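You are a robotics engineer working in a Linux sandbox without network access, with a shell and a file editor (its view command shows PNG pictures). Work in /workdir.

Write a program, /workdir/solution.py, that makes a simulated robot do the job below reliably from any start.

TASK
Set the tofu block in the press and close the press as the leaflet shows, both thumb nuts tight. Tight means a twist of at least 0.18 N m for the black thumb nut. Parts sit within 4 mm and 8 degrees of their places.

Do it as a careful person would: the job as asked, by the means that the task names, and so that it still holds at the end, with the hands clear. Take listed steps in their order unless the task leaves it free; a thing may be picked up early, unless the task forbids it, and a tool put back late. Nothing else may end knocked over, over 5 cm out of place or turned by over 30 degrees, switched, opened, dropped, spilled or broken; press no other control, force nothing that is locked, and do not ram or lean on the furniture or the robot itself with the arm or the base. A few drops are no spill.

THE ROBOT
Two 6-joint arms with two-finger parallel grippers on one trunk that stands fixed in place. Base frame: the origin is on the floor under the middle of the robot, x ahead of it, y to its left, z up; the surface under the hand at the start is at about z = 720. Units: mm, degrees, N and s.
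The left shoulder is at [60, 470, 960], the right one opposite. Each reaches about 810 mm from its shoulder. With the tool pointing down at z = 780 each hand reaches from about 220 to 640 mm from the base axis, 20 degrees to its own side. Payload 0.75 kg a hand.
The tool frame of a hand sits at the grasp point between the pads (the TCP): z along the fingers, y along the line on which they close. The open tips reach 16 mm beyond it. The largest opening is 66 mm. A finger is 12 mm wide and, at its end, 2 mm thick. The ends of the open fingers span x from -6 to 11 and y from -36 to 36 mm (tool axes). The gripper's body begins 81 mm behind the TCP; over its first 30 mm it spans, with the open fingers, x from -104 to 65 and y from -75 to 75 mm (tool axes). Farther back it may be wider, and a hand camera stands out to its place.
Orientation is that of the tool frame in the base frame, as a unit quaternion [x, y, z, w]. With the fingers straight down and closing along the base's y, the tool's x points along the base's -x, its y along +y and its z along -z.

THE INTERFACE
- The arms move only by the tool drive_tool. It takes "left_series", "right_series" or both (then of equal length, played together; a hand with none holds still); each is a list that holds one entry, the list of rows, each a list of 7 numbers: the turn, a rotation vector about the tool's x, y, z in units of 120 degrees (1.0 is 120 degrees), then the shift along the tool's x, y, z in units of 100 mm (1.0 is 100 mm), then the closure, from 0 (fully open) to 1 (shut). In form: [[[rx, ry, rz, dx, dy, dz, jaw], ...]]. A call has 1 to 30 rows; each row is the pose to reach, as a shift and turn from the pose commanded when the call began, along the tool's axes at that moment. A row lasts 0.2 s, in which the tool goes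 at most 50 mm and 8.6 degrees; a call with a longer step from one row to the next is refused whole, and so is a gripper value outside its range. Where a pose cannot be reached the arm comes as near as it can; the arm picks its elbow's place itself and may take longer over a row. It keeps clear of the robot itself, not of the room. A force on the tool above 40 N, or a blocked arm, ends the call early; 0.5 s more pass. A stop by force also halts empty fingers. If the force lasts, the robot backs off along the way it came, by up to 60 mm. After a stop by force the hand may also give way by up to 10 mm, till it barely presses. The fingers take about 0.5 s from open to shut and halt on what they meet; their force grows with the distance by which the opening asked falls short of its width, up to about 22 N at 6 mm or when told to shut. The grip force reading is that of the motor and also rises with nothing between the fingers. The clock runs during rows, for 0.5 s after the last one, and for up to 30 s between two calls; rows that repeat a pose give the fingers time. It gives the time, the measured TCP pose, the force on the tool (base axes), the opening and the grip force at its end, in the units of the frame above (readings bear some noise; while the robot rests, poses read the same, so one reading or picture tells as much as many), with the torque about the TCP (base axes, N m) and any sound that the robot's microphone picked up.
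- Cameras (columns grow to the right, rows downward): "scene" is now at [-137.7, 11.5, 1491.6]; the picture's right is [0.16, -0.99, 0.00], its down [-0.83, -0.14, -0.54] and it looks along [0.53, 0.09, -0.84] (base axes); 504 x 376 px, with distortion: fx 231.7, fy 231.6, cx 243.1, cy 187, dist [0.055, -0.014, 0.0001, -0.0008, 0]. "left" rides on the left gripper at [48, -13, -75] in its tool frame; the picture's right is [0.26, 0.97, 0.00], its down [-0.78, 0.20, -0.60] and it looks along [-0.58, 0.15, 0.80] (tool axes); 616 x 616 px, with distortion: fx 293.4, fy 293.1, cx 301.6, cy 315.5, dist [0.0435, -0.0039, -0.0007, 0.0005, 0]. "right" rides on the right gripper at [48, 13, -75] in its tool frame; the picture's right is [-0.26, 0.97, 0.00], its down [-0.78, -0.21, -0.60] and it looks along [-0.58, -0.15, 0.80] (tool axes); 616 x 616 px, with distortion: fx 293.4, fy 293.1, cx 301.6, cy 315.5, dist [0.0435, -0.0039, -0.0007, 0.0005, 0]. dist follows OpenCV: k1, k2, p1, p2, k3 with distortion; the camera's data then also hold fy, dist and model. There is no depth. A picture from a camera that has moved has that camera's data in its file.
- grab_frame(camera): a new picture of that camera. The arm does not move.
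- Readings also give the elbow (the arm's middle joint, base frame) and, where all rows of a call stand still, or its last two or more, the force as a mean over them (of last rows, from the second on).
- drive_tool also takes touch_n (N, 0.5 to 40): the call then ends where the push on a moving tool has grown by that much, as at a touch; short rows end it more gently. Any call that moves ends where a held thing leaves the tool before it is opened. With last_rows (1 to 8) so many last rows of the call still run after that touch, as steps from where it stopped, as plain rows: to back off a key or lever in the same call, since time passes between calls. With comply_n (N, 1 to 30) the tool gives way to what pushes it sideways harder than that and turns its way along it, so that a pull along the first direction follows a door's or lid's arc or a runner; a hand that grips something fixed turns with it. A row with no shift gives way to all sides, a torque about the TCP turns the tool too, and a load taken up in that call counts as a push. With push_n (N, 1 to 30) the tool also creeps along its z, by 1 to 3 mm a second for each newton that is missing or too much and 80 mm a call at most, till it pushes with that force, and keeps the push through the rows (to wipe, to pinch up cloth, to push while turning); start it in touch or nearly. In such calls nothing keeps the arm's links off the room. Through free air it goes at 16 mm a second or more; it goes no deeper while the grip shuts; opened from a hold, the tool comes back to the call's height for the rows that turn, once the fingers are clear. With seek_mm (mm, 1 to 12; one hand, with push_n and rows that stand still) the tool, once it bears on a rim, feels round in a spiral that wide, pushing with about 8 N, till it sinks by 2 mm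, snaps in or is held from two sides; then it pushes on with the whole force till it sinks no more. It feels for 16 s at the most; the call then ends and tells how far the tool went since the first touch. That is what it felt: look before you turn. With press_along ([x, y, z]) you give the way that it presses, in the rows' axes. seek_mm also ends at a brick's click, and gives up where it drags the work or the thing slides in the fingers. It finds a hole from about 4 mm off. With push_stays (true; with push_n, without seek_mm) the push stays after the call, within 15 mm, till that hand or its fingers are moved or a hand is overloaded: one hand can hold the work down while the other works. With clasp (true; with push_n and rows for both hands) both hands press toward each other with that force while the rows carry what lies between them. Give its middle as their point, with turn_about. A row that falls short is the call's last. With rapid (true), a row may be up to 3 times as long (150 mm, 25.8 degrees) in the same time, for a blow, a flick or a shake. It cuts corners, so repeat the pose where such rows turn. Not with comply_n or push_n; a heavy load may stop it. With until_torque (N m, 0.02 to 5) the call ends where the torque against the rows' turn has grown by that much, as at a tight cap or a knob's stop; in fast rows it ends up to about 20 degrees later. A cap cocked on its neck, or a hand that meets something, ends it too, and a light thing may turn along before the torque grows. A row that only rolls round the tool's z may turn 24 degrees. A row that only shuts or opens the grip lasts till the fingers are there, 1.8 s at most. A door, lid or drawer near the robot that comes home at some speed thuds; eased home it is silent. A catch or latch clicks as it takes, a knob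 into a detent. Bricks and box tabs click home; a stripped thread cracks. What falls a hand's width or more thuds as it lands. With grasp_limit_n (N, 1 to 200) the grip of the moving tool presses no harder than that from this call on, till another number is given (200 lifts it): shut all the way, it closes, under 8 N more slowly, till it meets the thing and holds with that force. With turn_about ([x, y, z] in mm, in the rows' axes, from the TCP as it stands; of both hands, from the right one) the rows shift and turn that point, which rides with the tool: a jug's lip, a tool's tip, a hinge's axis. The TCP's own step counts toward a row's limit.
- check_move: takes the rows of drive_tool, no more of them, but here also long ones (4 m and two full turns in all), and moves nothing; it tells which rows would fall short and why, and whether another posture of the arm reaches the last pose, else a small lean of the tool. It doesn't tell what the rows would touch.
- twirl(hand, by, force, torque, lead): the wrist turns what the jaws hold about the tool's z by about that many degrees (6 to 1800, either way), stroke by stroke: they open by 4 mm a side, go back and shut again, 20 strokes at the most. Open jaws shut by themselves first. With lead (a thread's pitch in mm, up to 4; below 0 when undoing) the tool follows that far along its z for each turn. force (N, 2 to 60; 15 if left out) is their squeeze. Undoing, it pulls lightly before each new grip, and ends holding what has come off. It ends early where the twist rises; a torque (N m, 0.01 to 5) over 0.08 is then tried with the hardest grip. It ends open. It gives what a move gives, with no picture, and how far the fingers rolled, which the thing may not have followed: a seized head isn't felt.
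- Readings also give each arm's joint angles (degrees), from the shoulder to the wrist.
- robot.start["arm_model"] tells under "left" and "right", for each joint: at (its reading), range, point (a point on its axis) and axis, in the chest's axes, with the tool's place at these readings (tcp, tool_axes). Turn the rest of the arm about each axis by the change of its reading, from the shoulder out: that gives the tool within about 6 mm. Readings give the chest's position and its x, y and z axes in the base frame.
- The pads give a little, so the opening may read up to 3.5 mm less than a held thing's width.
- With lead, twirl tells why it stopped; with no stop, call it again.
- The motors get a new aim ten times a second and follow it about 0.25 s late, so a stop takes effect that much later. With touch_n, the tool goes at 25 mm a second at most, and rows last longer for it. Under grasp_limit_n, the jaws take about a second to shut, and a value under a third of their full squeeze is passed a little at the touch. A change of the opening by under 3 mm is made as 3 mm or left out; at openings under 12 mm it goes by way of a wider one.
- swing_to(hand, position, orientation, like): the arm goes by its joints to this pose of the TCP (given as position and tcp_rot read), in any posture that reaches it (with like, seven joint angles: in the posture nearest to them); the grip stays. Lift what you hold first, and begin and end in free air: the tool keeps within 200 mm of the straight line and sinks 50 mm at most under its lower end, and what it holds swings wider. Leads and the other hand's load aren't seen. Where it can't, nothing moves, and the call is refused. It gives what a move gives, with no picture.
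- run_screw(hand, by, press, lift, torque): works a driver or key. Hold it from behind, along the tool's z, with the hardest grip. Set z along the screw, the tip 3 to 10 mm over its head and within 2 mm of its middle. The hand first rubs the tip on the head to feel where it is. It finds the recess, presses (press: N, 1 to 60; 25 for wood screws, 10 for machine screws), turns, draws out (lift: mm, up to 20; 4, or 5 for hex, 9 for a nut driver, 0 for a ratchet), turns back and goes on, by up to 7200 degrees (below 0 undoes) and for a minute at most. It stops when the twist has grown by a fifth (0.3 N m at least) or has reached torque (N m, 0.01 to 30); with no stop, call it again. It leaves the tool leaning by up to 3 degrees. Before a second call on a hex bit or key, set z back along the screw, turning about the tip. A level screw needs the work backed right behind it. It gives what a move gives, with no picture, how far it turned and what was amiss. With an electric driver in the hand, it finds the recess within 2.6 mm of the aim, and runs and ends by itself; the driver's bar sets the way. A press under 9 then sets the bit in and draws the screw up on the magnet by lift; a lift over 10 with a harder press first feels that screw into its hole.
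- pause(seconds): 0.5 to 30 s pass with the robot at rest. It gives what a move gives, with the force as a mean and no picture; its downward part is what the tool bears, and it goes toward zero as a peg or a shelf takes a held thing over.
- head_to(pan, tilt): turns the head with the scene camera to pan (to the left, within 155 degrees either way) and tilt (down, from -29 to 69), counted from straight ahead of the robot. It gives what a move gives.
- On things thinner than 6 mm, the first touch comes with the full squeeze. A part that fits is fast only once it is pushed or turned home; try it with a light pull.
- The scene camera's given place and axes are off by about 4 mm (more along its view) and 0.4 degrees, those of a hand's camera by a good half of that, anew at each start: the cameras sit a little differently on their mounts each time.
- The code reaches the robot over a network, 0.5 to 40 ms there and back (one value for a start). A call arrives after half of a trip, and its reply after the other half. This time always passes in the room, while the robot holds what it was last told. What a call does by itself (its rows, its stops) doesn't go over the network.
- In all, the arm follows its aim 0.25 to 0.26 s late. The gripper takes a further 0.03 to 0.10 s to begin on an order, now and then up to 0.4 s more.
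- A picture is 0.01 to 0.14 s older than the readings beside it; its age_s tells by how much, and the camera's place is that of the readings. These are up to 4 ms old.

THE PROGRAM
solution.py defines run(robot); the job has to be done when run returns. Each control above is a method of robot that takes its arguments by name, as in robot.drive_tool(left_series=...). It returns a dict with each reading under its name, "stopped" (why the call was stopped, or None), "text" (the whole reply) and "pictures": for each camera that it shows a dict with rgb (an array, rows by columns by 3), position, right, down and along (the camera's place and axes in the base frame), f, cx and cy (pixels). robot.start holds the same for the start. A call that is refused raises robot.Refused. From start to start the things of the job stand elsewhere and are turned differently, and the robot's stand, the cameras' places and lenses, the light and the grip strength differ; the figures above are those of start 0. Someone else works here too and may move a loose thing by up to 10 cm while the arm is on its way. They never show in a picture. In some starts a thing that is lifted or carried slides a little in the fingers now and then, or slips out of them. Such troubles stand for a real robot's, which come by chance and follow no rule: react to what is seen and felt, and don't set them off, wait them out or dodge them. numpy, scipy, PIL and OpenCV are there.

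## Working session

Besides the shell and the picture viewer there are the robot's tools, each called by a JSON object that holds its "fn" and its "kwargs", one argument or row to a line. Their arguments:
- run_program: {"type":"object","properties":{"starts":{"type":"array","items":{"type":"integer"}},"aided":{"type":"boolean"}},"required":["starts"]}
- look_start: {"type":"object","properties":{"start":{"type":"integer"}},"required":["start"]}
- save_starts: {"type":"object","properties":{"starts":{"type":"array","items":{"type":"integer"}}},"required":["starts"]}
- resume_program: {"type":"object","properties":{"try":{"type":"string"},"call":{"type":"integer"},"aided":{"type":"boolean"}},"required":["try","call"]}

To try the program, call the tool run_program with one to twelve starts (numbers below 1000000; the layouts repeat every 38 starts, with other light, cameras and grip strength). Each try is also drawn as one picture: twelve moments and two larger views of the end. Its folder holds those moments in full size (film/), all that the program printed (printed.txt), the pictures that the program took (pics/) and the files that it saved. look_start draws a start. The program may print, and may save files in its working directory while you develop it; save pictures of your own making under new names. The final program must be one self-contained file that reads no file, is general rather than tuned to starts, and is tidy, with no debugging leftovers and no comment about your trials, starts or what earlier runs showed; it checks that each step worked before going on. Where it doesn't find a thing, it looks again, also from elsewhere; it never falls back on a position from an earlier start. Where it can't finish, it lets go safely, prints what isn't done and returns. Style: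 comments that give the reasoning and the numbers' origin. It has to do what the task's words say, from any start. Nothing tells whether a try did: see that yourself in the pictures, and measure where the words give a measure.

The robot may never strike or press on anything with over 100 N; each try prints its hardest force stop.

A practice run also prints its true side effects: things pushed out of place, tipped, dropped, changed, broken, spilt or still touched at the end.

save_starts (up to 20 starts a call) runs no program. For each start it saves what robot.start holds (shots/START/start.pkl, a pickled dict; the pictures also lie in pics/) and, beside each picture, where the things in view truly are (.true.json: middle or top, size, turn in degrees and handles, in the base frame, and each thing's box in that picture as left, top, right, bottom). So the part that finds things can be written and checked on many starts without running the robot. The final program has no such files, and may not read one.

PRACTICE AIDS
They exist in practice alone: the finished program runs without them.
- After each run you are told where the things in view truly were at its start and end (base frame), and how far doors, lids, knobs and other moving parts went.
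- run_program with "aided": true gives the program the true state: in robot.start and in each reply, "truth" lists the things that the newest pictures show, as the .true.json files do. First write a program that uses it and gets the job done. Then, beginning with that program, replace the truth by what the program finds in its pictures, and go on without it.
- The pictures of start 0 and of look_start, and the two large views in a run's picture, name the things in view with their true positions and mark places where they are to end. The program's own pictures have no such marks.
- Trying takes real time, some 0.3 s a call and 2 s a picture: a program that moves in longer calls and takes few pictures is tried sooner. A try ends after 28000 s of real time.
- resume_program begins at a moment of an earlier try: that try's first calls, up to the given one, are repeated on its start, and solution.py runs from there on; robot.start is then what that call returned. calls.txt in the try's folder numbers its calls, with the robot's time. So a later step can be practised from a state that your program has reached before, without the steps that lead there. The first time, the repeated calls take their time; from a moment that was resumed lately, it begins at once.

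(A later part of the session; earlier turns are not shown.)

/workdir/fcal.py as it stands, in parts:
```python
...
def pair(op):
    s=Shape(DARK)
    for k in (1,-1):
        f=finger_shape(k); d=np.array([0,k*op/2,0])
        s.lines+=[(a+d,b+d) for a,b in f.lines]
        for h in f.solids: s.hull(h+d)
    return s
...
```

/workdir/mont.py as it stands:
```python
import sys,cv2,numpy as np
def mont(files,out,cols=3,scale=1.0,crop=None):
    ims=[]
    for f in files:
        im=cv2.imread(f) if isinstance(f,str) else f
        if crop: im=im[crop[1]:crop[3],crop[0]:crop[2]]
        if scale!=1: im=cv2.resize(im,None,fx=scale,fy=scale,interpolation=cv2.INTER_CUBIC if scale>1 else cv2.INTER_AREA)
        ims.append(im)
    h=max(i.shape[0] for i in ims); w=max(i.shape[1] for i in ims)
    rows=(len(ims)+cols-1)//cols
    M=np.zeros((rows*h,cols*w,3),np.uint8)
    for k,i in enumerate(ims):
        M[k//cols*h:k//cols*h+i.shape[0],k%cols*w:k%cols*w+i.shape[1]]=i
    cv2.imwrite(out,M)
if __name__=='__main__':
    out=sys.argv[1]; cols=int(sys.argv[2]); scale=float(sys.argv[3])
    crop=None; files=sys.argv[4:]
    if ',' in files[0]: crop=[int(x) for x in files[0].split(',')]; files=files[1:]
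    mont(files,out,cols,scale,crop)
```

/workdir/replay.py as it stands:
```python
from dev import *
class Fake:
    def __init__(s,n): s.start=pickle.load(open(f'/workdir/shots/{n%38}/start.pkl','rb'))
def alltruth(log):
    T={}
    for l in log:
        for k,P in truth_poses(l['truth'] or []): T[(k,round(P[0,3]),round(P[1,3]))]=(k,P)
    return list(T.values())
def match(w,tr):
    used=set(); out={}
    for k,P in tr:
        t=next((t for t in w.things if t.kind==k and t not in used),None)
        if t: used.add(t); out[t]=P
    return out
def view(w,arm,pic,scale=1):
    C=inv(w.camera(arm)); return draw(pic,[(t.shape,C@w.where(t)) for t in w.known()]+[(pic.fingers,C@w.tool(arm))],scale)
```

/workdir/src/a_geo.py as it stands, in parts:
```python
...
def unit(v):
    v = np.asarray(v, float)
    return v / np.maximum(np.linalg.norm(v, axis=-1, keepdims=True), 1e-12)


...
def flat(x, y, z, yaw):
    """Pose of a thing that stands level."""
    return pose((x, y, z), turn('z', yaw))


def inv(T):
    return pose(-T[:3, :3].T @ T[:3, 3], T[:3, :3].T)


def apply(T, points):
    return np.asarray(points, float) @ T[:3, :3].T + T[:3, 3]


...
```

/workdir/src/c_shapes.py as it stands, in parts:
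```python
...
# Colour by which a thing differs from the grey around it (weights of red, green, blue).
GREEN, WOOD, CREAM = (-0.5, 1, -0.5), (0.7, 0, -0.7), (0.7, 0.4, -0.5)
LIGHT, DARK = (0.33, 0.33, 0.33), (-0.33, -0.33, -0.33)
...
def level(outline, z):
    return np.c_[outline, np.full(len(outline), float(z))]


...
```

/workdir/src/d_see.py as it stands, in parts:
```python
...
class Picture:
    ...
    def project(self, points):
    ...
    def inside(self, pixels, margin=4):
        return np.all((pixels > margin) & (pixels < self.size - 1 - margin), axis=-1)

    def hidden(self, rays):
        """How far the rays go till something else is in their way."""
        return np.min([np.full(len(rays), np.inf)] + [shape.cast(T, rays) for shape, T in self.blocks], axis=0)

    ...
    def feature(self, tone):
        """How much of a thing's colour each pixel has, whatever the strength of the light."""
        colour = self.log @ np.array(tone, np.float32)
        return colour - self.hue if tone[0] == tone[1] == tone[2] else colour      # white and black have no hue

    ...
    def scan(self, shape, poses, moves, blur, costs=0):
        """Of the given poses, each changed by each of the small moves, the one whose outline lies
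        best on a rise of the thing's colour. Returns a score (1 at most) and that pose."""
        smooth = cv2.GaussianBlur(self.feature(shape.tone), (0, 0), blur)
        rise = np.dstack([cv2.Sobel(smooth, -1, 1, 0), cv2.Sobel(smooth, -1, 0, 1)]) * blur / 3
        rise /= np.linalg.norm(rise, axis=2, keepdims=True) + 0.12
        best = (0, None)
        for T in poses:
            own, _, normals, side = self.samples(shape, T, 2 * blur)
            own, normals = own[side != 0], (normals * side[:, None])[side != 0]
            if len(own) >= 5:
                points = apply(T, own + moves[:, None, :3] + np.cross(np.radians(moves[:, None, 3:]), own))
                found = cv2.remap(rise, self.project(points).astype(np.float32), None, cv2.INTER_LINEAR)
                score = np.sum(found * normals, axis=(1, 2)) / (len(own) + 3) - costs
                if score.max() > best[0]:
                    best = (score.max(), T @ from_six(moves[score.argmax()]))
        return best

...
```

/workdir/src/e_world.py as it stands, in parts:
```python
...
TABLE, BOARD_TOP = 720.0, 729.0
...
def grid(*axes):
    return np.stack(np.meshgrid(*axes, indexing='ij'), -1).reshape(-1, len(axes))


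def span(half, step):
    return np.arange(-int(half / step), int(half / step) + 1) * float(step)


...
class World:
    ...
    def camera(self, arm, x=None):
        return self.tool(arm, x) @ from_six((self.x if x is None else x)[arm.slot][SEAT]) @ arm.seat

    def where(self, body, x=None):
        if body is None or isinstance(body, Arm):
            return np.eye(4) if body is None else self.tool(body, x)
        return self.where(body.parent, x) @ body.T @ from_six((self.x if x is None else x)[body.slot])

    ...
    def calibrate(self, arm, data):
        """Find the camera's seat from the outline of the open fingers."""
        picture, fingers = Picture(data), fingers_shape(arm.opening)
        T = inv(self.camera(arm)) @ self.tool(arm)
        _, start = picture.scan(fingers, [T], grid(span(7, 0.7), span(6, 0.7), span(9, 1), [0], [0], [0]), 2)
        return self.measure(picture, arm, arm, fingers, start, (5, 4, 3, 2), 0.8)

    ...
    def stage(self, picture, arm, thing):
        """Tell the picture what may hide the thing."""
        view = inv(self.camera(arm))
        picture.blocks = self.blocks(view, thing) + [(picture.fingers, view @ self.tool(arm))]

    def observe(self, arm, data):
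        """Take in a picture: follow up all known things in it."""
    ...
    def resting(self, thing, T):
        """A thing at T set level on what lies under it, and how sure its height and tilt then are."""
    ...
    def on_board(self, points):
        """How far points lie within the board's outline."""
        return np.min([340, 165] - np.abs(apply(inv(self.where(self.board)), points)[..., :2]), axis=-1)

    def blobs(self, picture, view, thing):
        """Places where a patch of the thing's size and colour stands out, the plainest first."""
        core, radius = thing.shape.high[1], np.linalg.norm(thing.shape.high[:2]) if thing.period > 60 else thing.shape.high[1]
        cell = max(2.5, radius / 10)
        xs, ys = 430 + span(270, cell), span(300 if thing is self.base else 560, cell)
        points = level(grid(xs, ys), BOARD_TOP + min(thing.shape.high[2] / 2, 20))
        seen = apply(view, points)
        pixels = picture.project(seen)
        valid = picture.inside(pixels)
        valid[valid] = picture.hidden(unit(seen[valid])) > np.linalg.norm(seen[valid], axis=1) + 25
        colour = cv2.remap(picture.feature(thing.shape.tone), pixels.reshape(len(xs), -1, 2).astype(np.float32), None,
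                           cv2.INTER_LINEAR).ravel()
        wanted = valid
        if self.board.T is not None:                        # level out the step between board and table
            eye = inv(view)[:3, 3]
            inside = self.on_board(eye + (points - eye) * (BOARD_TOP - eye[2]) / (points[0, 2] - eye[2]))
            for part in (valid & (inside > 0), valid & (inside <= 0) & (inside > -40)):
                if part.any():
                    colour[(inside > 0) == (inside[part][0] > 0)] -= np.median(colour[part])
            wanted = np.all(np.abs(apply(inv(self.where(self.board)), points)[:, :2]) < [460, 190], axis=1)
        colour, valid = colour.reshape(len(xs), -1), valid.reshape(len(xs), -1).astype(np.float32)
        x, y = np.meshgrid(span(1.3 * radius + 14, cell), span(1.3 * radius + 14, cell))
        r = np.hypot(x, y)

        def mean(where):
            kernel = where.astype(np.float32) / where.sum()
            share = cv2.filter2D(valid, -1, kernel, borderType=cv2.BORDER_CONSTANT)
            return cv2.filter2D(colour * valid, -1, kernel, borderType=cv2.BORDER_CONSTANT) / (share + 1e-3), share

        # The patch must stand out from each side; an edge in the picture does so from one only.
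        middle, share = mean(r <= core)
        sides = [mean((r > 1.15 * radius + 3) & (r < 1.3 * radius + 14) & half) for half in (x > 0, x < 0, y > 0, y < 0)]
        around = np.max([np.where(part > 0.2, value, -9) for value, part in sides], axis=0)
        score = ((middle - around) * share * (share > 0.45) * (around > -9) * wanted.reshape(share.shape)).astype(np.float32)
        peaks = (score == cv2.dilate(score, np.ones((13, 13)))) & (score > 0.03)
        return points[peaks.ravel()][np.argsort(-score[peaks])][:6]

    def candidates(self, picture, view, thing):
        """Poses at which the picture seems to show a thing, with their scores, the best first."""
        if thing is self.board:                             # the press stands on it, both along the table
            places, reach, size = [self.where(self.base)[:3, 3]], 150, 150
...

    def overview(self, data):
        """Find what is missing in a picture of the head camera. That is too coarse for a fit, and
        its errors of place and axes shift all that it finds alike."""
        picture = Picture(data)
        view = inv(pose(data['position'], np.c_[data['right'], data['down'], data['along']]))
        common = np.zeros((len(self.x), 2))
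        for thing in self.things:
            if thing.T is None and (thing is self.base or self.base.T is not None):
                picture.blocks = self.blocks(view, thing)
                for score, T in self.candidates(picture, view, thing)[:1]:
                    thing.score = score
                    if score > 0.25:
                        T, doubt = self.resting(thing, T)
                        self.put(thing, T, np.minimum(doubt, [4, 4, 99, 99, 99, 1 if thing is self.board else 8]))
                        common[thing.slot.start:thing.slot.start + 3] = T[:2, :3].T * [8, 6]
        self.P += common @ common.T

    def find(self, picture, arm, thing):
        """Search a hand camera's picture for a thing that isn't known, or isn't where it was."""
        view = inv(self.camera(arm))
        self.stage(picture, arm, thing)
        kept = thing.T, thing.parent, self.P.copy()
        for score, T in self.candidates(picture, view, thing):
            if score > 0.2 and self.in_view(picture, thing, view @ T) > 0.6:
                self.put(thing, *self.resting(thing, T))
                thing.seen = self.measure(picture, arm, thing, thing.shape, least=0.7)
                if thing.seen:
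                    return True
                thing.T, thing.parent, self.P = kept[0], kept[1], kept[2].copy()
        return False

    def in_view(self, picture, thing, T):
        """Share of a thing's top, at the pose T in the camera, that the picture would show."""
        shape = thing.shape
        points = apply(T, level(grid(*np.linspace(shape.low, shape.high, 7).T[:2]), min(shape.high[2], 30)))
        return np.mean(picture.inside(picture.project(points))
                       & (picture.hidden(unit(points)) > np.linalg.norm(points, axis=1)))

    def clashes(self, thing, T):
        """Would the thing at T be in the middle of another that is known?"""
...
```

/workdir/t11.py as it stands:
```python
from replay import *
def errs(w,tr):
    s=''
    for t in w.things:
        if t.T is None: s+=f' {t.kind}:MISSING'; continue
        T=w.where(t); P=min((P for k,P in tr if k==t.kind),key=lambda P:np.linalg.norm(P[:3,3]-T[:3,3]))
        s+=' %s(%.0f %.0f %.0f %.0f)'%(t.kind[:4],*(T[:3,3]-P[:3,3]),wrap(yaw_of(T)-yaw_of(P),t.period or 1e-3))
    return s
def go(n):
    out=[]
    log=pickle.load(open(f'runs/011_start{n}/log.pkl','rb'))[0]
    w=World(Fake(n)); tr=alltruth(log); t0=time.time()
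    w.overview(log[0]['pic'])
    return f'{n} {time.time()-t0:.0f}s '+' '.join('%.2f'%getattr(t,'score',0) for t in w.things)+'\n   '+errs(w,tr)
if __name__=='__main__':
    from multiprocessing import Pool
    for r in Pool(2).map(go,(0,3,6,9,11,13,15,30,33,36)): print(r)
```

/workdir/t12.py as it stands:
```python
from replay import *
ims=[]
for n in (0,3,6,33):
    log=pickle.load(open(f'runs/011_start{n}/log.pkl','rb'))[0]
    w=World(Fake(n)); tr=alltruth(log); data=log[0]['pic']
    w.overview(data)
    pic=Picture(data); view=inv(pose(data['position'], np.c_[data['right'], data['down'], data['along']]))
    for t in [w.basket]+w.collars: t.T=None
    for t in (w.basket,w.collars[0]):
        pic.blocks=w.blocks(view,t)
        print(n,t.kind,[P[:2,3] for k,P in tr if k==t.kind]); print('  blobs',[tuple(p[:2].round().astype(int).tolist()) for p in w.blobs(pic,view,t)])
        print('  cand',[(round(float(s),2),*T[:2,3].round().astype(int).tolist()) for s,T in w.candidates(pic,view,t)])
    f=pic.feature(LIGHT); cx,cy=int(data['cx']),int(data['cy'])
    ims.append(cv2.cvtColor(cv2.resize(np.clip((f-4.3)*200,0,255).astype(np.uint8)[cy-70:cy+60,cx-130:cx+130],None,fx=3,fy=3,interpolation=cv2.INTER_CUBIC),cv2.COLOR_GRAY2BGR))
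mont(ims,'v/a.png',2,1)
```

View /workdir/v/a.png

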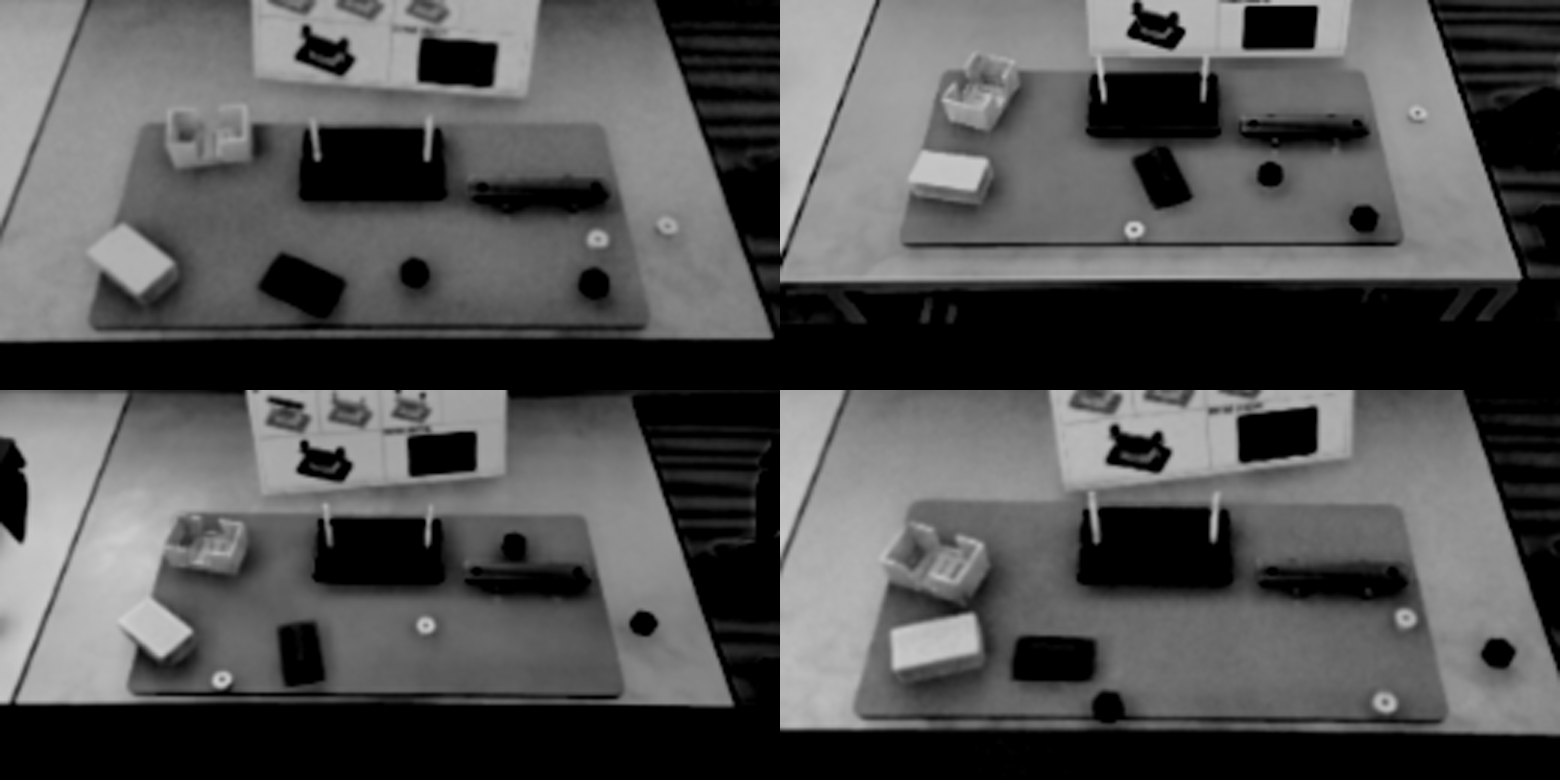

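```bash
cd /workdir; python3 - <<'E'
s=open('src/e_world.py').read()
a=s.index("    def blobs(self"); b=s.index("    def overview(self")
s=s[:a]+'''    def blobs(self, picture, view, thing):
        """Places where a patch of the thing's size and colour stands out, each with how plainly."""
        core = thing.shape.high[1]
        radius = np.linalg.norm(thing.shape.high[:2]) if thing.period > 60 else core
        cell = 4.0 if radius > 90 else 2.5
        xs, ys = 430 + span(270, cell), span(300 if thing is self.base else 560, cell)
        points = level(grid(xs, ys), BOARD_TOP + min(thing.shape.high[2] / 2, 20))
        seen = apply(view, points)
        pixels = picture.project(seen)
        valid = picture.inside(pixels)
        valid[valid] = picture.hidden(unit(seen[valid])) > np.linalg.norm(seen[valid], axis=1) + 25
        valid = cv2.erode(valid.reshape(len(xs), -1).astype(np.float32), np.ones((5, 5)))
        colour = cv2.remap(picture.feature(thing.shape.tone), pixels.reshape(len(xs), -1, 2).astype(np.float32), None, cv2.INTER_LINEAR)

        # Keep only what is narrower than the thing (the basket shows as thin walls).
        square = np.ones((2 * int((12 if thing is self.basket else 1.3 * core + 8) / cell) + 1,) * 2)
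        colour -= np.minimum(colour, cv2.dilate(cv2.erode(np.where(valid, colour, 9), square), square))
        x, y = np.meshgrid(span(1.2 * radius + 14, cell), span(1.2 * radius + 14, cell))
        r = np.hypot(x, y)

        def mean(where):
            kernel = where.astype(np.float32) / where.sum()
            share = cv2.filter2D(valid, -1, kernel, borderType=cv2.BORDER_CONSTANT)
            return cv2.filter2D(colour * valid, -1, kernel, borderType=cv2.BORDER_CONSTANT) / (share + 1e-3), share

        # The patch must stand out from each side; a strip in the picture does so from two only.
        middle, share = mean(r <= core)
        ring = (r > 1.1 * radius + 4) & (r < 1.2 * radius + 14)
        sides = [mean(ring & (a > 2 * np.abs(b))) for a, b in ((x, y), (-x, y), (y, x), (-y, x))]
        score = (middle - np.max([value * (part > 0.2) for value, part in sides], axis=0)) * share * (share > 0.45)
        if self.board.T is not None:                        # the leaflet and other tables lie beyond these bounds
            own = apply(inv(self.where(self.board)), points)
            score *= np.all(np.abs(own[:, :2]) < [460, 190], axis=1).reshape(score.shape)
        peaks = (score == cv2.dilate(score, np.ones((13, 13)))) & (score > 0.015)
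        return sorted(zip(score[peaks], points[peaks.ravel()]), key=lambda pair: -pair[0])[:4]

    def candidates(self, picture, view, thing):
        """Poses at which the picture seems to show a thing, with their scores, the best first."""
        if thing is self.board:                             # the press stands on it, both along the table
            places, reach, size = [(1, self.where(self.base)[:3, 3])], 150, 150
            yaws = np.arange(-96, -83, 1)
        else:
            size = 2 * np.linalg.norm(thing.shape.high[:2])
            places, reach = self.blobs(picture, view, thing), 0.25 * size + 2
            yaws = np.arange(0, thing.period or 1, 5 if thing.period > 60 else 10)
        found = []
        for plain, place in places:
            pixel = np.linalg.norm(apply(view, place)) / picture.focal[0]
            blur = max(0.8, 0.02 * size / pixel)
            shifts = span(reach, 1.2 * blur * pixel)
            poses = [view @ self.resting(thing, flat(*place, yaw))[0] for yaw in yaws]
            score, T = picture.scan(thing.shape, poses, grid(shifts, shifts, [0], [0], [0], [0]), blur)
            if T is not None and not self.clashes(thing, inv(view) @ T):
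                found.append((score * plain / (plain + 0.03), inv(view) @ T))
        return sorted(found, key=lambda pair: -pair[0])

'''+s[b:]
open('src/e_world.py','w').write(s)
s=open('src/d_see.py').read()
s=s.replace("keepdims=True) + 0.12","keepdims=True) + 0.06")
open('src/d_see.py','w').write(s)
s=open('t12.py').read()
s=s.replace("[tuple(p[:2].round().astype(int).tolist()) for p in","[(round(float(b),3),*p[:2].round().astype(int).tolist()) for b,p in")
open('t12.py','w').write(s)
E
export OMP_NUM_THREADS=1 OPENBLAS_NUM_THREADS=1; python3 t12.py; python3 t11.py
```

```text
0 basket [array([526., 248.])]
  blobs [(0.056, 215, 298), (0.045, 330, -260), (0.044, 215, 92), (0.042, 360, -255)]
  cand [(0.22, 323, -218), (0.2, 245, 333), (0.13, 226, 67), (0.12, 349, -213)]
0 collar [array([ 387., -370.]), array([ 361., -273.])]
  blobs [(0.363, 355, -268), (0.163, 498, 298), (0.13, 378, -362), (0.096, 250, -30)]
  cand [(0.62, 355, -267), (0.43, 382, -367), (0.35, 497, 293), (0.15, 246, -34)]
3 basket [array([602., 281.])]
  blobs [(0.05, 600, 315), (0.05, 352, 35), (0.049, 355, 68), (0.033, 382, 50)]
  cand [(0.29, 618, 291), (0.16, 414, 69), (0.16, 321, 43), (0.15, 326, 85)]
3 collar [array([358.,  44.]), array([ 575., -385.])]
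  blobs [(0.324, 368, 50), (0.119, 660, 265), (0.107, 555, 282), (0.093, 582, -378)]
  cand [(0.62, 367, 50), (0.31, 592, -382), (0.3, 660, 260), (0.24, 564, 287)]
6 basket [array([484., 286.])]
  blobs [(0.075, 245, 245), (0.07, 230, 275), (0.052, 482, 278), (0.051, 352, -62)]
  cand [(0.2, 266, 211), (0.2, 517, 273), (0.16, 357, -103), (0.12, 230, 271)]
6 collar [array([257., 229.]), array([346., -50.])]
  blobs [(0.359, 355, -50), (0.333, 270, 230), (0.16, 542, 255), (0.113, 488, 330)]
  cand [(0.64, 355, -50), (0.63, 266, 230), (0.34, 538, 245), (0.23, 488, 335)]
33 basket [array([443., 295.])]
  blobs [(0.058, 348, -278), (0.058, 365, -268), (0.056, 232, -228), (0.049, 455, 270)]
  cand [(0.28, 450, 300), (0.16, 342, -228), (0.15, 368, -311), (0.13, 257, -260)]
33 collar [array([ 375., -290.]), array([ 259., -246.])]
  blobs [(0.408, 372, -288), (0.358, 258, -242), (0.166, 495, 268), (0.126, 440, 335)]
  cand [(0.66, 373, -288), (0.65, 258, -243), (0.34, 487, 260), (0.22, 432, 331)]
0 5s 0.72 0.55 0.66 0.70 0.61 0.22 0.73 0.73 0.62 0.43
    base(-11 5 0 0) boar(-9 5 0 0) bar(-12 10 -1 0) plat(-9 6 0 2) tofu(-10 6 0 -1) basket:MISSING nut(-12 8 0 -8) nut(-9 5 0 -11) coll(-6 6 0 -0) coll(-5 3 0 -0)
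3 4s 0.71 0.56 0.65 0.70 0.62 0.29 0.75 0.74 0.62 0.31
    base(8 7 0 0) boar(6 7 0 0) bar(8 9 -1 0) plat(9 7 0 -1) tofu(7 5 0 -1) bask(16 10 0 3) nut(8 6 0 -5) nut(7 6 0 1) coll(9 6 0 -0) coll(17 3 0 -0)
6 4s 0.71 0.46 0.65 0.67 0.58 0.20 0.77 0.71 0.64 0.63
    base(9 2 0 -0) boar(6 3 0 -0) bar(4 2 -1 -0) plat(6 1 0 -2) tofu(13 -1 0 -2) basket:MISSING nut(1 5 0 5) nut(-0 1 0 3) coll(9 0 0 -0) coll(9 1 0 -0)
9 3s 0.71 0.57 0.64 0.69 0.64 0.32 0.73 0.72 0.60 0.44
    base(6 -6 0 0) boar(1 -6 0 0) bar(3 -6 -1 0) plat(7 -5 0 -3) tofu(9 -2 0 2) bask(11 0 0 -3) nut(1 -7 0 -20) nut(2 -6 0 26) coll(11 -7 0 -0) coll(8 -9 0 -0)
11 3s 0.70 0.66 0.62 0.67 0.48 0.15 0.72 0.63 0.59 0.44
    base(7 10 0 0) boar(4 10 0 0) bar(5 13 -1 0) plat(9 10 0 2) tofu(10 16 0 11) basket:MISSING nut(5 9 0 -3) nut(6 11 0 -1) coll(14 7 0 -0) coll(206 405 12 -0)
13 4s 0.73 0.40 0.66 0.69 0.69 0.33 0.73 0.66 0.66 0.60
    base(-6 5 0 0) boar(-6 3 0 1) bar(-6 2 -1 0) plat(-3 3 0 -1) tofu(-4 0 0 -3) bask(-5 1 0 1) nut(-6 3 0 4) nut(-5 1 0 2) coll(0 2 0 -0) coll(-2 -0 0 -0)
15 4s 0.73 0.39 0.65 0.66 0.64 0.45 0.73 0.72 0.62 0.34
    base(3 2 0 -0) boar(5 2 0 -0) bar(-2 0 -1 -0) plat(4 -2 0 4) tofu(4 5 0 -2) bask(2 6 0 -5) nut(-3 2 0 29) nut(-3 2 0 -0) coll(5 4 0 0) coll(-45 -6 8 0)
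30 3s 0.71 0.58 0.65 0.68 0.65 0.25 0.73 0.68 0.61 0.40
    base(5 8 0 0) boar(1 3 0 0) bar(-1 7 -1 0) plat(1 3 0 2) tofu(2 5 0 -0) basket:MISSING nut(-1 4 0 -9) nut(-0 5 0 22) coll(5 4 0 -0) coll(5 2 0 -0)
33 5s 0.73 0.60 0.66 0.68 0.67 0.28 0.78 0.72 0.66 0.65
    base(-4 1 0 0) boar(-4 2 0 -1) bar(-4 2 -1 0) plat(-0 1 0 1) tofu(1 3 0 0) bask(7 5 0 -1) nut(-8 6 0 2) nut(-1 1 -4 -11) coll(-2 2 0 -0) coll(-1 3 0 -0)
36 4s 0.70 0.60 0.65 0.68 0.63 0.29 0.74 0.73 0.63 0.61
    base(-5 -3 0 -0) boar(-11 -3 0 -0) bar(-4 3 -1 -0) plat(-6 -3 0 1) tofu(-3 -3 0 1) bask(-1 -2 0 0) nut(-7 -0 0 15) nut(-7 -0 0 0) coll(-1 -1 0 0) coll(-1 -2 0 0)
```

```bash
cd /workdir; python3 - <<'E'
s=open('src/e_world.py').read()
s=s.replace('''        # Keep only what is narrower than the thing (the basket shows as thin walls).
        square = np.ones((2 * int((12 if thing is self.basket else 1.3 * core + 8) / cell) + 1,) * 2)
        colour -= np.minimum(colour, cv2.dilate(cv2.erode(np.where(valid, colour, 9), square), square))
''','''        # Keep only what is narrower than the thing, with board and table each on its own level.
        square, parts = np.ones((2 * int((1.3 * core + 8) / cell) + 1,) * 2), [valid > 0]
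        if self.board.T is not None:
            eye = inv(view)[:3, 3]
            inside = self.on_board(eye + (points - eye) * (BOARD_TOP - eye[2]) / (points[0, 2] - eye[2])).reshape(valid.shape)
            parts = [(valid > 0) & (inside > 0), (valid > 0) & (inside <= 0)]
        ground = [cv2.dilate(cv2.erode(np.where(part, cv2.GaussianBlur(colour, (0, 0), 1), 9), square), square) for part in parts]
        colour = np.select(parts, [np.maximum(colour - g, 0) for g in ground])
''')
open('src/e_world.py','w').write(s)
E
export OMP_NUM_THREADS=1 OPENBLAS_NUM_THREADS=1; python3 t12.py; python3 t11.py
```

```text
0 basket [array([526., 248.])]
  blobs [(0.243, 508, 238), (0.123, 342, -245), (0.069, 362, -48), (0.06, 238, 22)]
  cand [(0.35, 523, 256), (0.27, 324, -218), (0.25, 269, 23), (0.16, 333, -77)]
0 collar [array([ 387., -370.]), array([ 361., -273.])]
  blobs [(0.357, 355, -268), (0.161, 498, 298), (0.133, 378, -362), (0.084, 250, -30)]
  cand [(0.62, 355, -267), (0.43, 382, -367), (0.35, 497, 293), (0.14, 246, -34)]
3 basket [array([602., 281.])]
  blobs [(0.275, 580, 302), (0.167, 688, 30), (0.097, 352, 275), (0.088, 435, 485)]
  cand [(0.32, 610, 290), (0.27, 705, 62), (0.17, 333, 255), (0.13, 445, 467)]
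3 collar [array([358.,  44.]), array([ 575., -385.])]
  blobs [(0.323, 368, 50), (0.117, 660, 265), (0.097, 552, 280), (0.086, 585, -378)]
  cand [(0.62, 367, 50), (0.3, 660, 260), (0.29, 594, -382), (0.24, 562, 285)]
6 basket [array([484., 286.])]
  blobs [(0.314, 480, 275), (0.159, 485, -135), (0.075, 250, 240), (0.069, 258, -358)]
  cand [(0.34, 514, -110), (0.3, 513, 272), (0.3, 262, -374), (0.23, 267, 206)]
6 collar [array([257., 229.]), array([346., -50.])]
  blobs [(0.359, 355, -50), (0.353, 268, 230), (0.157, 542, 255), (0.106, 488, 328)]
  cand [(0.64, 268, 230), (0.64, 355, -50), (0.34, 538, 245), (0.22, 488, 332)]
33 basket [array([443., 295.])]
  blobs [(0.321, 432, 288), (0.164, 240, -402), (0.098, 412, 148), (0.097, 240, -362)]
  cand [(0.41, 262, -370), (0.39, 451, 300), (0.38, 261, -370), (0.2, 445, 150)]
33 collar [array([ 375., -290.]), array([ 259., -246.])]
  blobs [(0.398, 372, -288), (0.379, 258, -242), (0.173, 495, 268), (0.123, 440, 335)]
  cand [(0.66, 373, -288), (0.65, 258, -243), (0.34, 487, 260), (0.22, 432, 331)]
0 6s 0.72 0.55 0.66 0.70 0.62 0.35 0.73 0.73 0.62 0.43
    base(-11 3 0 0) boar(-9 7 0 0) bar(-12 10 -1 0) plat(-9 6 0 2) tofu(-9 6 0 -1) bask(-3 8 0 -2) nut(-12 8 0 -8) nut(-9 5 0 -11) coll(-6 6 0 -0) coll(-5 3 0 -0)
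3 5s 0.71 0.56 0.65 0.70 0.62 0.32 0.75 0.74 0.62 0.29
    base(8 7 0 0) boar(6 7 0 0) bar(8 9 -1 0) plat(9 7 0 -1) tofu(7 5 0 -1) bask(8 9 0 3) nut(8 6 0 -5) nut(7 6 0 1) coll(9 6 0 -0) coll(19 3 0 -0)
6 4s 0.71 0.46 0.65 0.67 0.59 0.34 0.77 0.72 0.64 0.64
    base(9 2 0 -0) boar(6 3 0 -0) bar(4 2 -1 -0) plat(5 0 0 -2) tofu(12 -0 0 -2) bask(28 -398 0 -86) nut(1 5 0 5) nut(-0 1 0 3) coll(11 1 0 -0) coll(9 0 0 -0)
9 3s 0.71 0.57 0.64 0.69 0.66 0.52 0.74 0.72 0.60 0.44
    base(6 -6 0 0) boar(1 -6 0 0) bar(3 -6 -1 0) plat(7 -5 0 -3) tofu(7 -5 0 -3) bask(12 1 0 -3) nut(3 -5 0 -20) nut(2 -6 0 26) coll(11 -7 0 -0) coll(8 -9 0 -0)
11 3s 0.70 0.66 0.62 0.67 0.32 0.59 0.72 0.63 0.60 0.36
    base(11 12 0 0) boar(3 12 0 0) bar(5 13 -1 0) plat(9 10 0 2) tofu(-39 -16 0 -64) bask(10 16 0 -5) nut(5 9 0 -3) nut(4 10 0 9) coll(12 10 0 -0) coll(10 10 8 -0)
13 4s 0.73 0.40 0.66 0.69 0.70 0.50 0.73 0.66 0.66 0.61
    base(-6 5 0 0) boar(-6 3 0 1) bar(-6 4 -1 0) plat(-3 3 0 -1) tofu(-4 4 0 -3) bask(-3 5 0 1) nut(-6 3 0 4) nut(-5 1 0 2) coll(0 2 0 -0) coll(-0 -0 0 -0)
15 4s 0.73 0.39 0.65 0.66 0.64 0.63 0.73 0.72 0.63 0.32
    base(3 2 0 -0) boar(5 2 0 -0) bar(-2 0 -1 -0) plat(4 -2 0 4) tofu(4 5 0 -2) bask(5 7 0 -5) nut(-3 2 0 29) nut(-3 2 0 -0) coll(5 4 0 0) coll(-45 -6 8 0)
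30 3s 0.71 0.58 0.65 0.68 0.65 0.54 0.73 0.70 0.60 0.40
    base(5 8 0 0) boar(1 3 0 0) bar(-1 7 -1 0) plat(1 3 0 2) tofu(6 5 0 -0) bask(7 9 0 -1) nut(-1 4 0 -9) nut(1 4 0 -8) coll(5 2 0 -0) coll(5 2 0 -0)
33 6s 0.73 0.60 0.66 0.68 0.67 0.46 0.74 0.71 0.66 0.65
    base(-4 1 0 0) boar(-4 2 0 -1) bar(-4 2 -1 0) plat(-0 1 0 1) tofu(1 3 0 0) bask(-181 -669 -4 24) nut(-7 7 0 -8) nut(-0 3 -4 -11) coll(-2 2 0 -0) coll(-1 3 0 -0)
36 5s 0.70 0.60 0.65 0.68 0.65 0.42 0.73 0.73 0.63 0.61
    base(-5 -3 0 -0) boar(-11 -3 0 -0) bar(-4 -1 -1 -0) plat(-6 -3 0 1) tofu(-0 -1 0 1) bask(-5 -2 0 -5) nut(-8 -1 0 25) nut(-7 -0 0 0) coll(-1 -1 0 0) coll(-1 -2 0 0)
```

```bash
cd /workdir; python3 - <<'E'
s=open('src/e_world.py').read()
s=s.replace("score * plain / (plain + 0.03)","score * plain / (plain + 0.3)").replace("if score > 0.25:","if score > 0.07:").replace("if score > 0.2 and","if score > 0.05 and")
s=s.replace('''    def in_view(self''','''    def review(self, picture, arm):
        """Search the picture for all loose things that are missing, or not where it should show them."""
        for thing in self.things:
            if thing.seen or thing.parent is not None or (thing is not self.base and self.base.T is None):
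                continue
            self.stage(picture, arm, thing)
            if thing.T is None or (thing is not self.board and self.in_view(picture, thing, inv(self.camera(arm)) @ self.where(thing)) > 0.8):
                self.find(picture, arm, thing)

    def in_view(self''')
open('src/e_world.py','w').write(s)
s=open('src/c_shapes.py').read()
s=s.replace("(0.7, 0.4, -0.5)","(0.6, 0.5, -0.8)")
open('src/c_shapes.py','w').write(s)
s=open('t11.py').read()
s=s.replace('''    return f'{n} {time''','''    out.append(errs(w,tr))
    for a in w.arms:
        L=[l for l in log if l['side']==a.side]
        a.q=L[0]['q']; a.opening=L[0]['opening']; w.calibrate(a,L[0]['pic'])
        for i in range(5):
            l=L[i]; a.q=l['q']; pic=w.observe(a,l['pic']); seen=[t.seen for t in w.things]; w.review(pic,a)
            out.append(f'{a.side[0]}{i} '+' '.join(('%s%.2f'%(t.kind[:4],t.last[0]) if getattr(t,'last',None) else '')+('' if s_ else '+' if t.seen else '!') for t,s_ in zip(w.things,seen) if t.seen or getattr(t,'last',None)))
            if len(sys.argv)>1: cv2.imwrite(f'v/{n}{a.side[0]}{i}.png',cv2.rotate(view(w,a,pic,1.5),cv2.ROTATE_180))
    return f'{n} {time.time()-t0:.0f}s '+'\\n'.join(out if len(sys.argv)>1 else out[:0])+'\\n   '+errs(w,tr)
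    return f'{n} {time''')
s=s.replace("(0,3,6,9,11,13,15,30,33,36)","[int(a) for a in sys.argv[1:]] or (0,3,6,9,11,13,15,30,33,36)")
open('t11.py','w').write(s)
E
export OMP_NUM_THREADS=1 OPENBLAS_NUM_THREADS=1; python3 t11.py 0 6 11 30
```

```text
0 11s  base(-11 3 0 0) boar(-9 7 0 0) bar(-12 10 -1 0) plat(-9 6 0 2) tofu(-9 7 0 -1) bask(-202 -466 0 48) nut(-9 5 0 -11) nut(-10 6 0 -8) coll(-5 3 0 -0) coll(136 566 0 -0)
l0 base0.67 boar0.83 bar0.98 plat0.95 tofu0.75 + nut0.91 + coll0.44!
l1 base0.79 boar0.88 bar0.99 plat0.96 bask0.95 nut0.92 nut0.94 coll0.63
l2 base0.91 boar0.98 plat0.97 tofu1.00 bask0.97 nut0.79
l3 base0.95 boar0.99 tofu0.94 bask0.97 coll0.33!
l4 base0.99 boar1.00 plat0.87 tofu0.82 bask0.92
r0 base0.60! boar0.95 bar0.91 plat0.95 tofu0.79 bask0.72 nut0.94 nut0.89 coll1.00
r1 base0.63 boar0.91 bar0.65 plat0.96 tofu1.00 bask0.88 nut0.94
r2 base0.96 boar0.96 bar0.91 plat0.85 nut0.65
r3 base0.96 boar0.94 bar0.96 coll0.67
r4 base0.99 boar0.90 bar0.96 nut0.89 coll0.74
    base(-1 -5 0 -0) boar(-1 -3 -0 -0) bar(-1 -4 -1 -0) plat(-1 -4 -0 0) tofu(-1 -4 0 1) bask(-1 -4 -0 0) nut(-1 -4 -0 0) nut(-1 -3 0 0) coll(-1 -4 -0 0) coll(145 557 0 -0)
6 10s  base(9 2 0 -0) boar(6 3 0 -0) bar(4 2 -1 -0) plat(5 0 0 -2) tofu(12 -1 0 -2) bask(29 -14 0 -71) nut(1 5 0 5) nut(-0 1 0 3) coll(9 0 0 -0) coll(11 1 0 -0)
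l0 base0.51! boar0.81 bar1.00 plat0.80 tofu0.73 bask0.29+ nut0.93 nut0.94 coll0.49! coll0.94
l1 base0.80 boar0.94 bar0.99 plat0.97 bask0.96 nut0.93 nut0.94 coll0.83
l2 base0.95 boar0.83 bar0.94 plat0.84! tofu1.00 bask0.85 coll0.91
l3 base0.91 boar0.79 tofu0.98 bask0.95
l4 base0.97 boar0.77 plat0.87 tofu0.71 bask0.97 coll0.82
r0 base0.43! boar0.91 bar0.92 plat1.00 tofu0.67 bask0.75 nut0.82 nut0.89 coll0.62! coll0.62
r1 base0.32! boar0.99 bar0.65 plat1.00 tofu0.95 bask0.80 nut0.78 coll0.72 coll0.73
r2 base0.91 boar0.96 bar0.82 plat0.83 nut0.88 coll0.97
r3 base0.98 boar0.93 bar0.95 nut0.89 nut0.83
r4 base0.99 boar0.74 bar0.96 nut0.92 nut0.89 coll0.79
    base(3 -2 0 -0) boar(2 -1 -0 -0) bar(1 -1 -0 -0) plat(3 -0 -0 -1) tofu(4 -1 0 -0) bask(4 -1 -0 -1) nut(0 -1 -0 0) nut(1 -2 -0 0) coll(2 -1 -0 0) coll(3 -0 0 -0)
11 17s  base(11 12 0 0) boar(3 12 0 0) bar(5 13 -1 0) plat(9 10 0 2) tofu(-90 7 0 1) bask(137 14 -4 65) nut(5 9 0 -3) nut(4 10 0 9) coll(12 10 0 -0) coll(263 315 12 -0)
l0 base0.57! boar0.50! bar0.74 plat0.89 tofu0.42! bask0.45! nut0.92 nut0.89 coll0.81 coll0.35!
l1 base0.76 boar0.55! bar0.71 plat0.92 tofu0.70 bask0.38! nut0.85 nut0.88 coll0.88 coll0.35!
l2 base0.81+ boar0.73 plat0.91 tofu0.40! bask0.21! nut0.78 nut0.76 coll0.92
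l3 base0.86 boar0.58! plat0.68 tofu0.49! bask0.21! nut0.31! nut0.06! coll0.37!
l4 boar0.82 plat0.89 bask0.22! nut0.83
r0 base0.70 boar0.56! bar0.76 plat0.93 tofu0.19! bask0.24! nut0.92 nut0.94 coll0.79
r1 base0.38+ boar0.43! bar0.84 plat0.85 tofu0.30! bask0.22! nut0.92 nut0.82 coll0.93 coll0.45!
r2 base0.91 boar0.74 bar0.98 plat0.98 nut0.91 nut0.80 coll0.87
r3 base0.98 boar0.96 bar0.86 nut0.71 coll0.96
r4 base1.00 boar0.95 bar1.00 nut0.86 coll0.85
    base(1 2 0 1) boar(0 1 0 1) bar(3 2 -0 1) plat(-1 1 -0 1) tofu(-92 -13 0 11) bask(133 3 -4 65) nut(0 1 -0 0) nut(1 1 0 1) coll(3 1 -0 0) coll(258 304 12 -0)
30 9s  base(5 8 0 0) boar(1 3 0 0) bar(-1 7 -1 0) plat(1 3 0 2) tofu(2 8 0 -0) bask(7 9 0 -1) nut(-1 4 0 -9) nut(1 4 0 -8) coll(5 2 0 -0) coll(5 2 0 -0)
l0 base0.67 boar0.71 bar0.65 plat0.94 tofu0.96 bask0.97 nut0.93 nut0.92 coll0.77 coll0.60!
l1 base0.69 boar0.77 bar0.68 plat0.78 tofu0.98 bask0.96 nut0.96 nut0.89 coll0.84 coll0.59+
l2 base0.70 boar0.97 plat0.96 tofu0.89 bask0.80 nut0.62 nut0.75
l3 base0.93 boar0.99 plat0.98 tofu0.99 bask0.97
l4 boar0.91 plat0.84 tofu0.88 bask0.96
r0 base0.33! boar0.95 bar0.76 plat0.91 tofu0.68 bask0.60+ nut0.86 nut0.72 coll0.51+ coll0.09!
r1 base0.81 boar0.92 bar0.98 plat0.82 tofu0.87 bask0.80 nut0.82 nut0.70 coll0.79
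r2 base0.66 boar0.94 bar0.94 plat0.95 nut0.88 nut0.79 coll0.86
r3 base1.00 boar0.96 bar0.90 nut0.80 coll0.27!
r4 boar0.78 bar0.97 nut0.87 coll0.57+ coll0.06!
    base(-6 1 0 -0) boar(-6 2 -0 -0) bar(-6 2 -1 -0) plat(-6 1 -0 0) tofu(-6 1 0 0) bask(-6 3 0 -0) nut(-6 1 -0 -2) nut(-6 1 0 0) coll(-3 5 -2 -0) coll(-2 -12 0 -0)
```

```bash
cd /workdir; python3 mont.py v/a.png 2 1 v/30r0.png v/6r1.png
```

```text
(no output)
```

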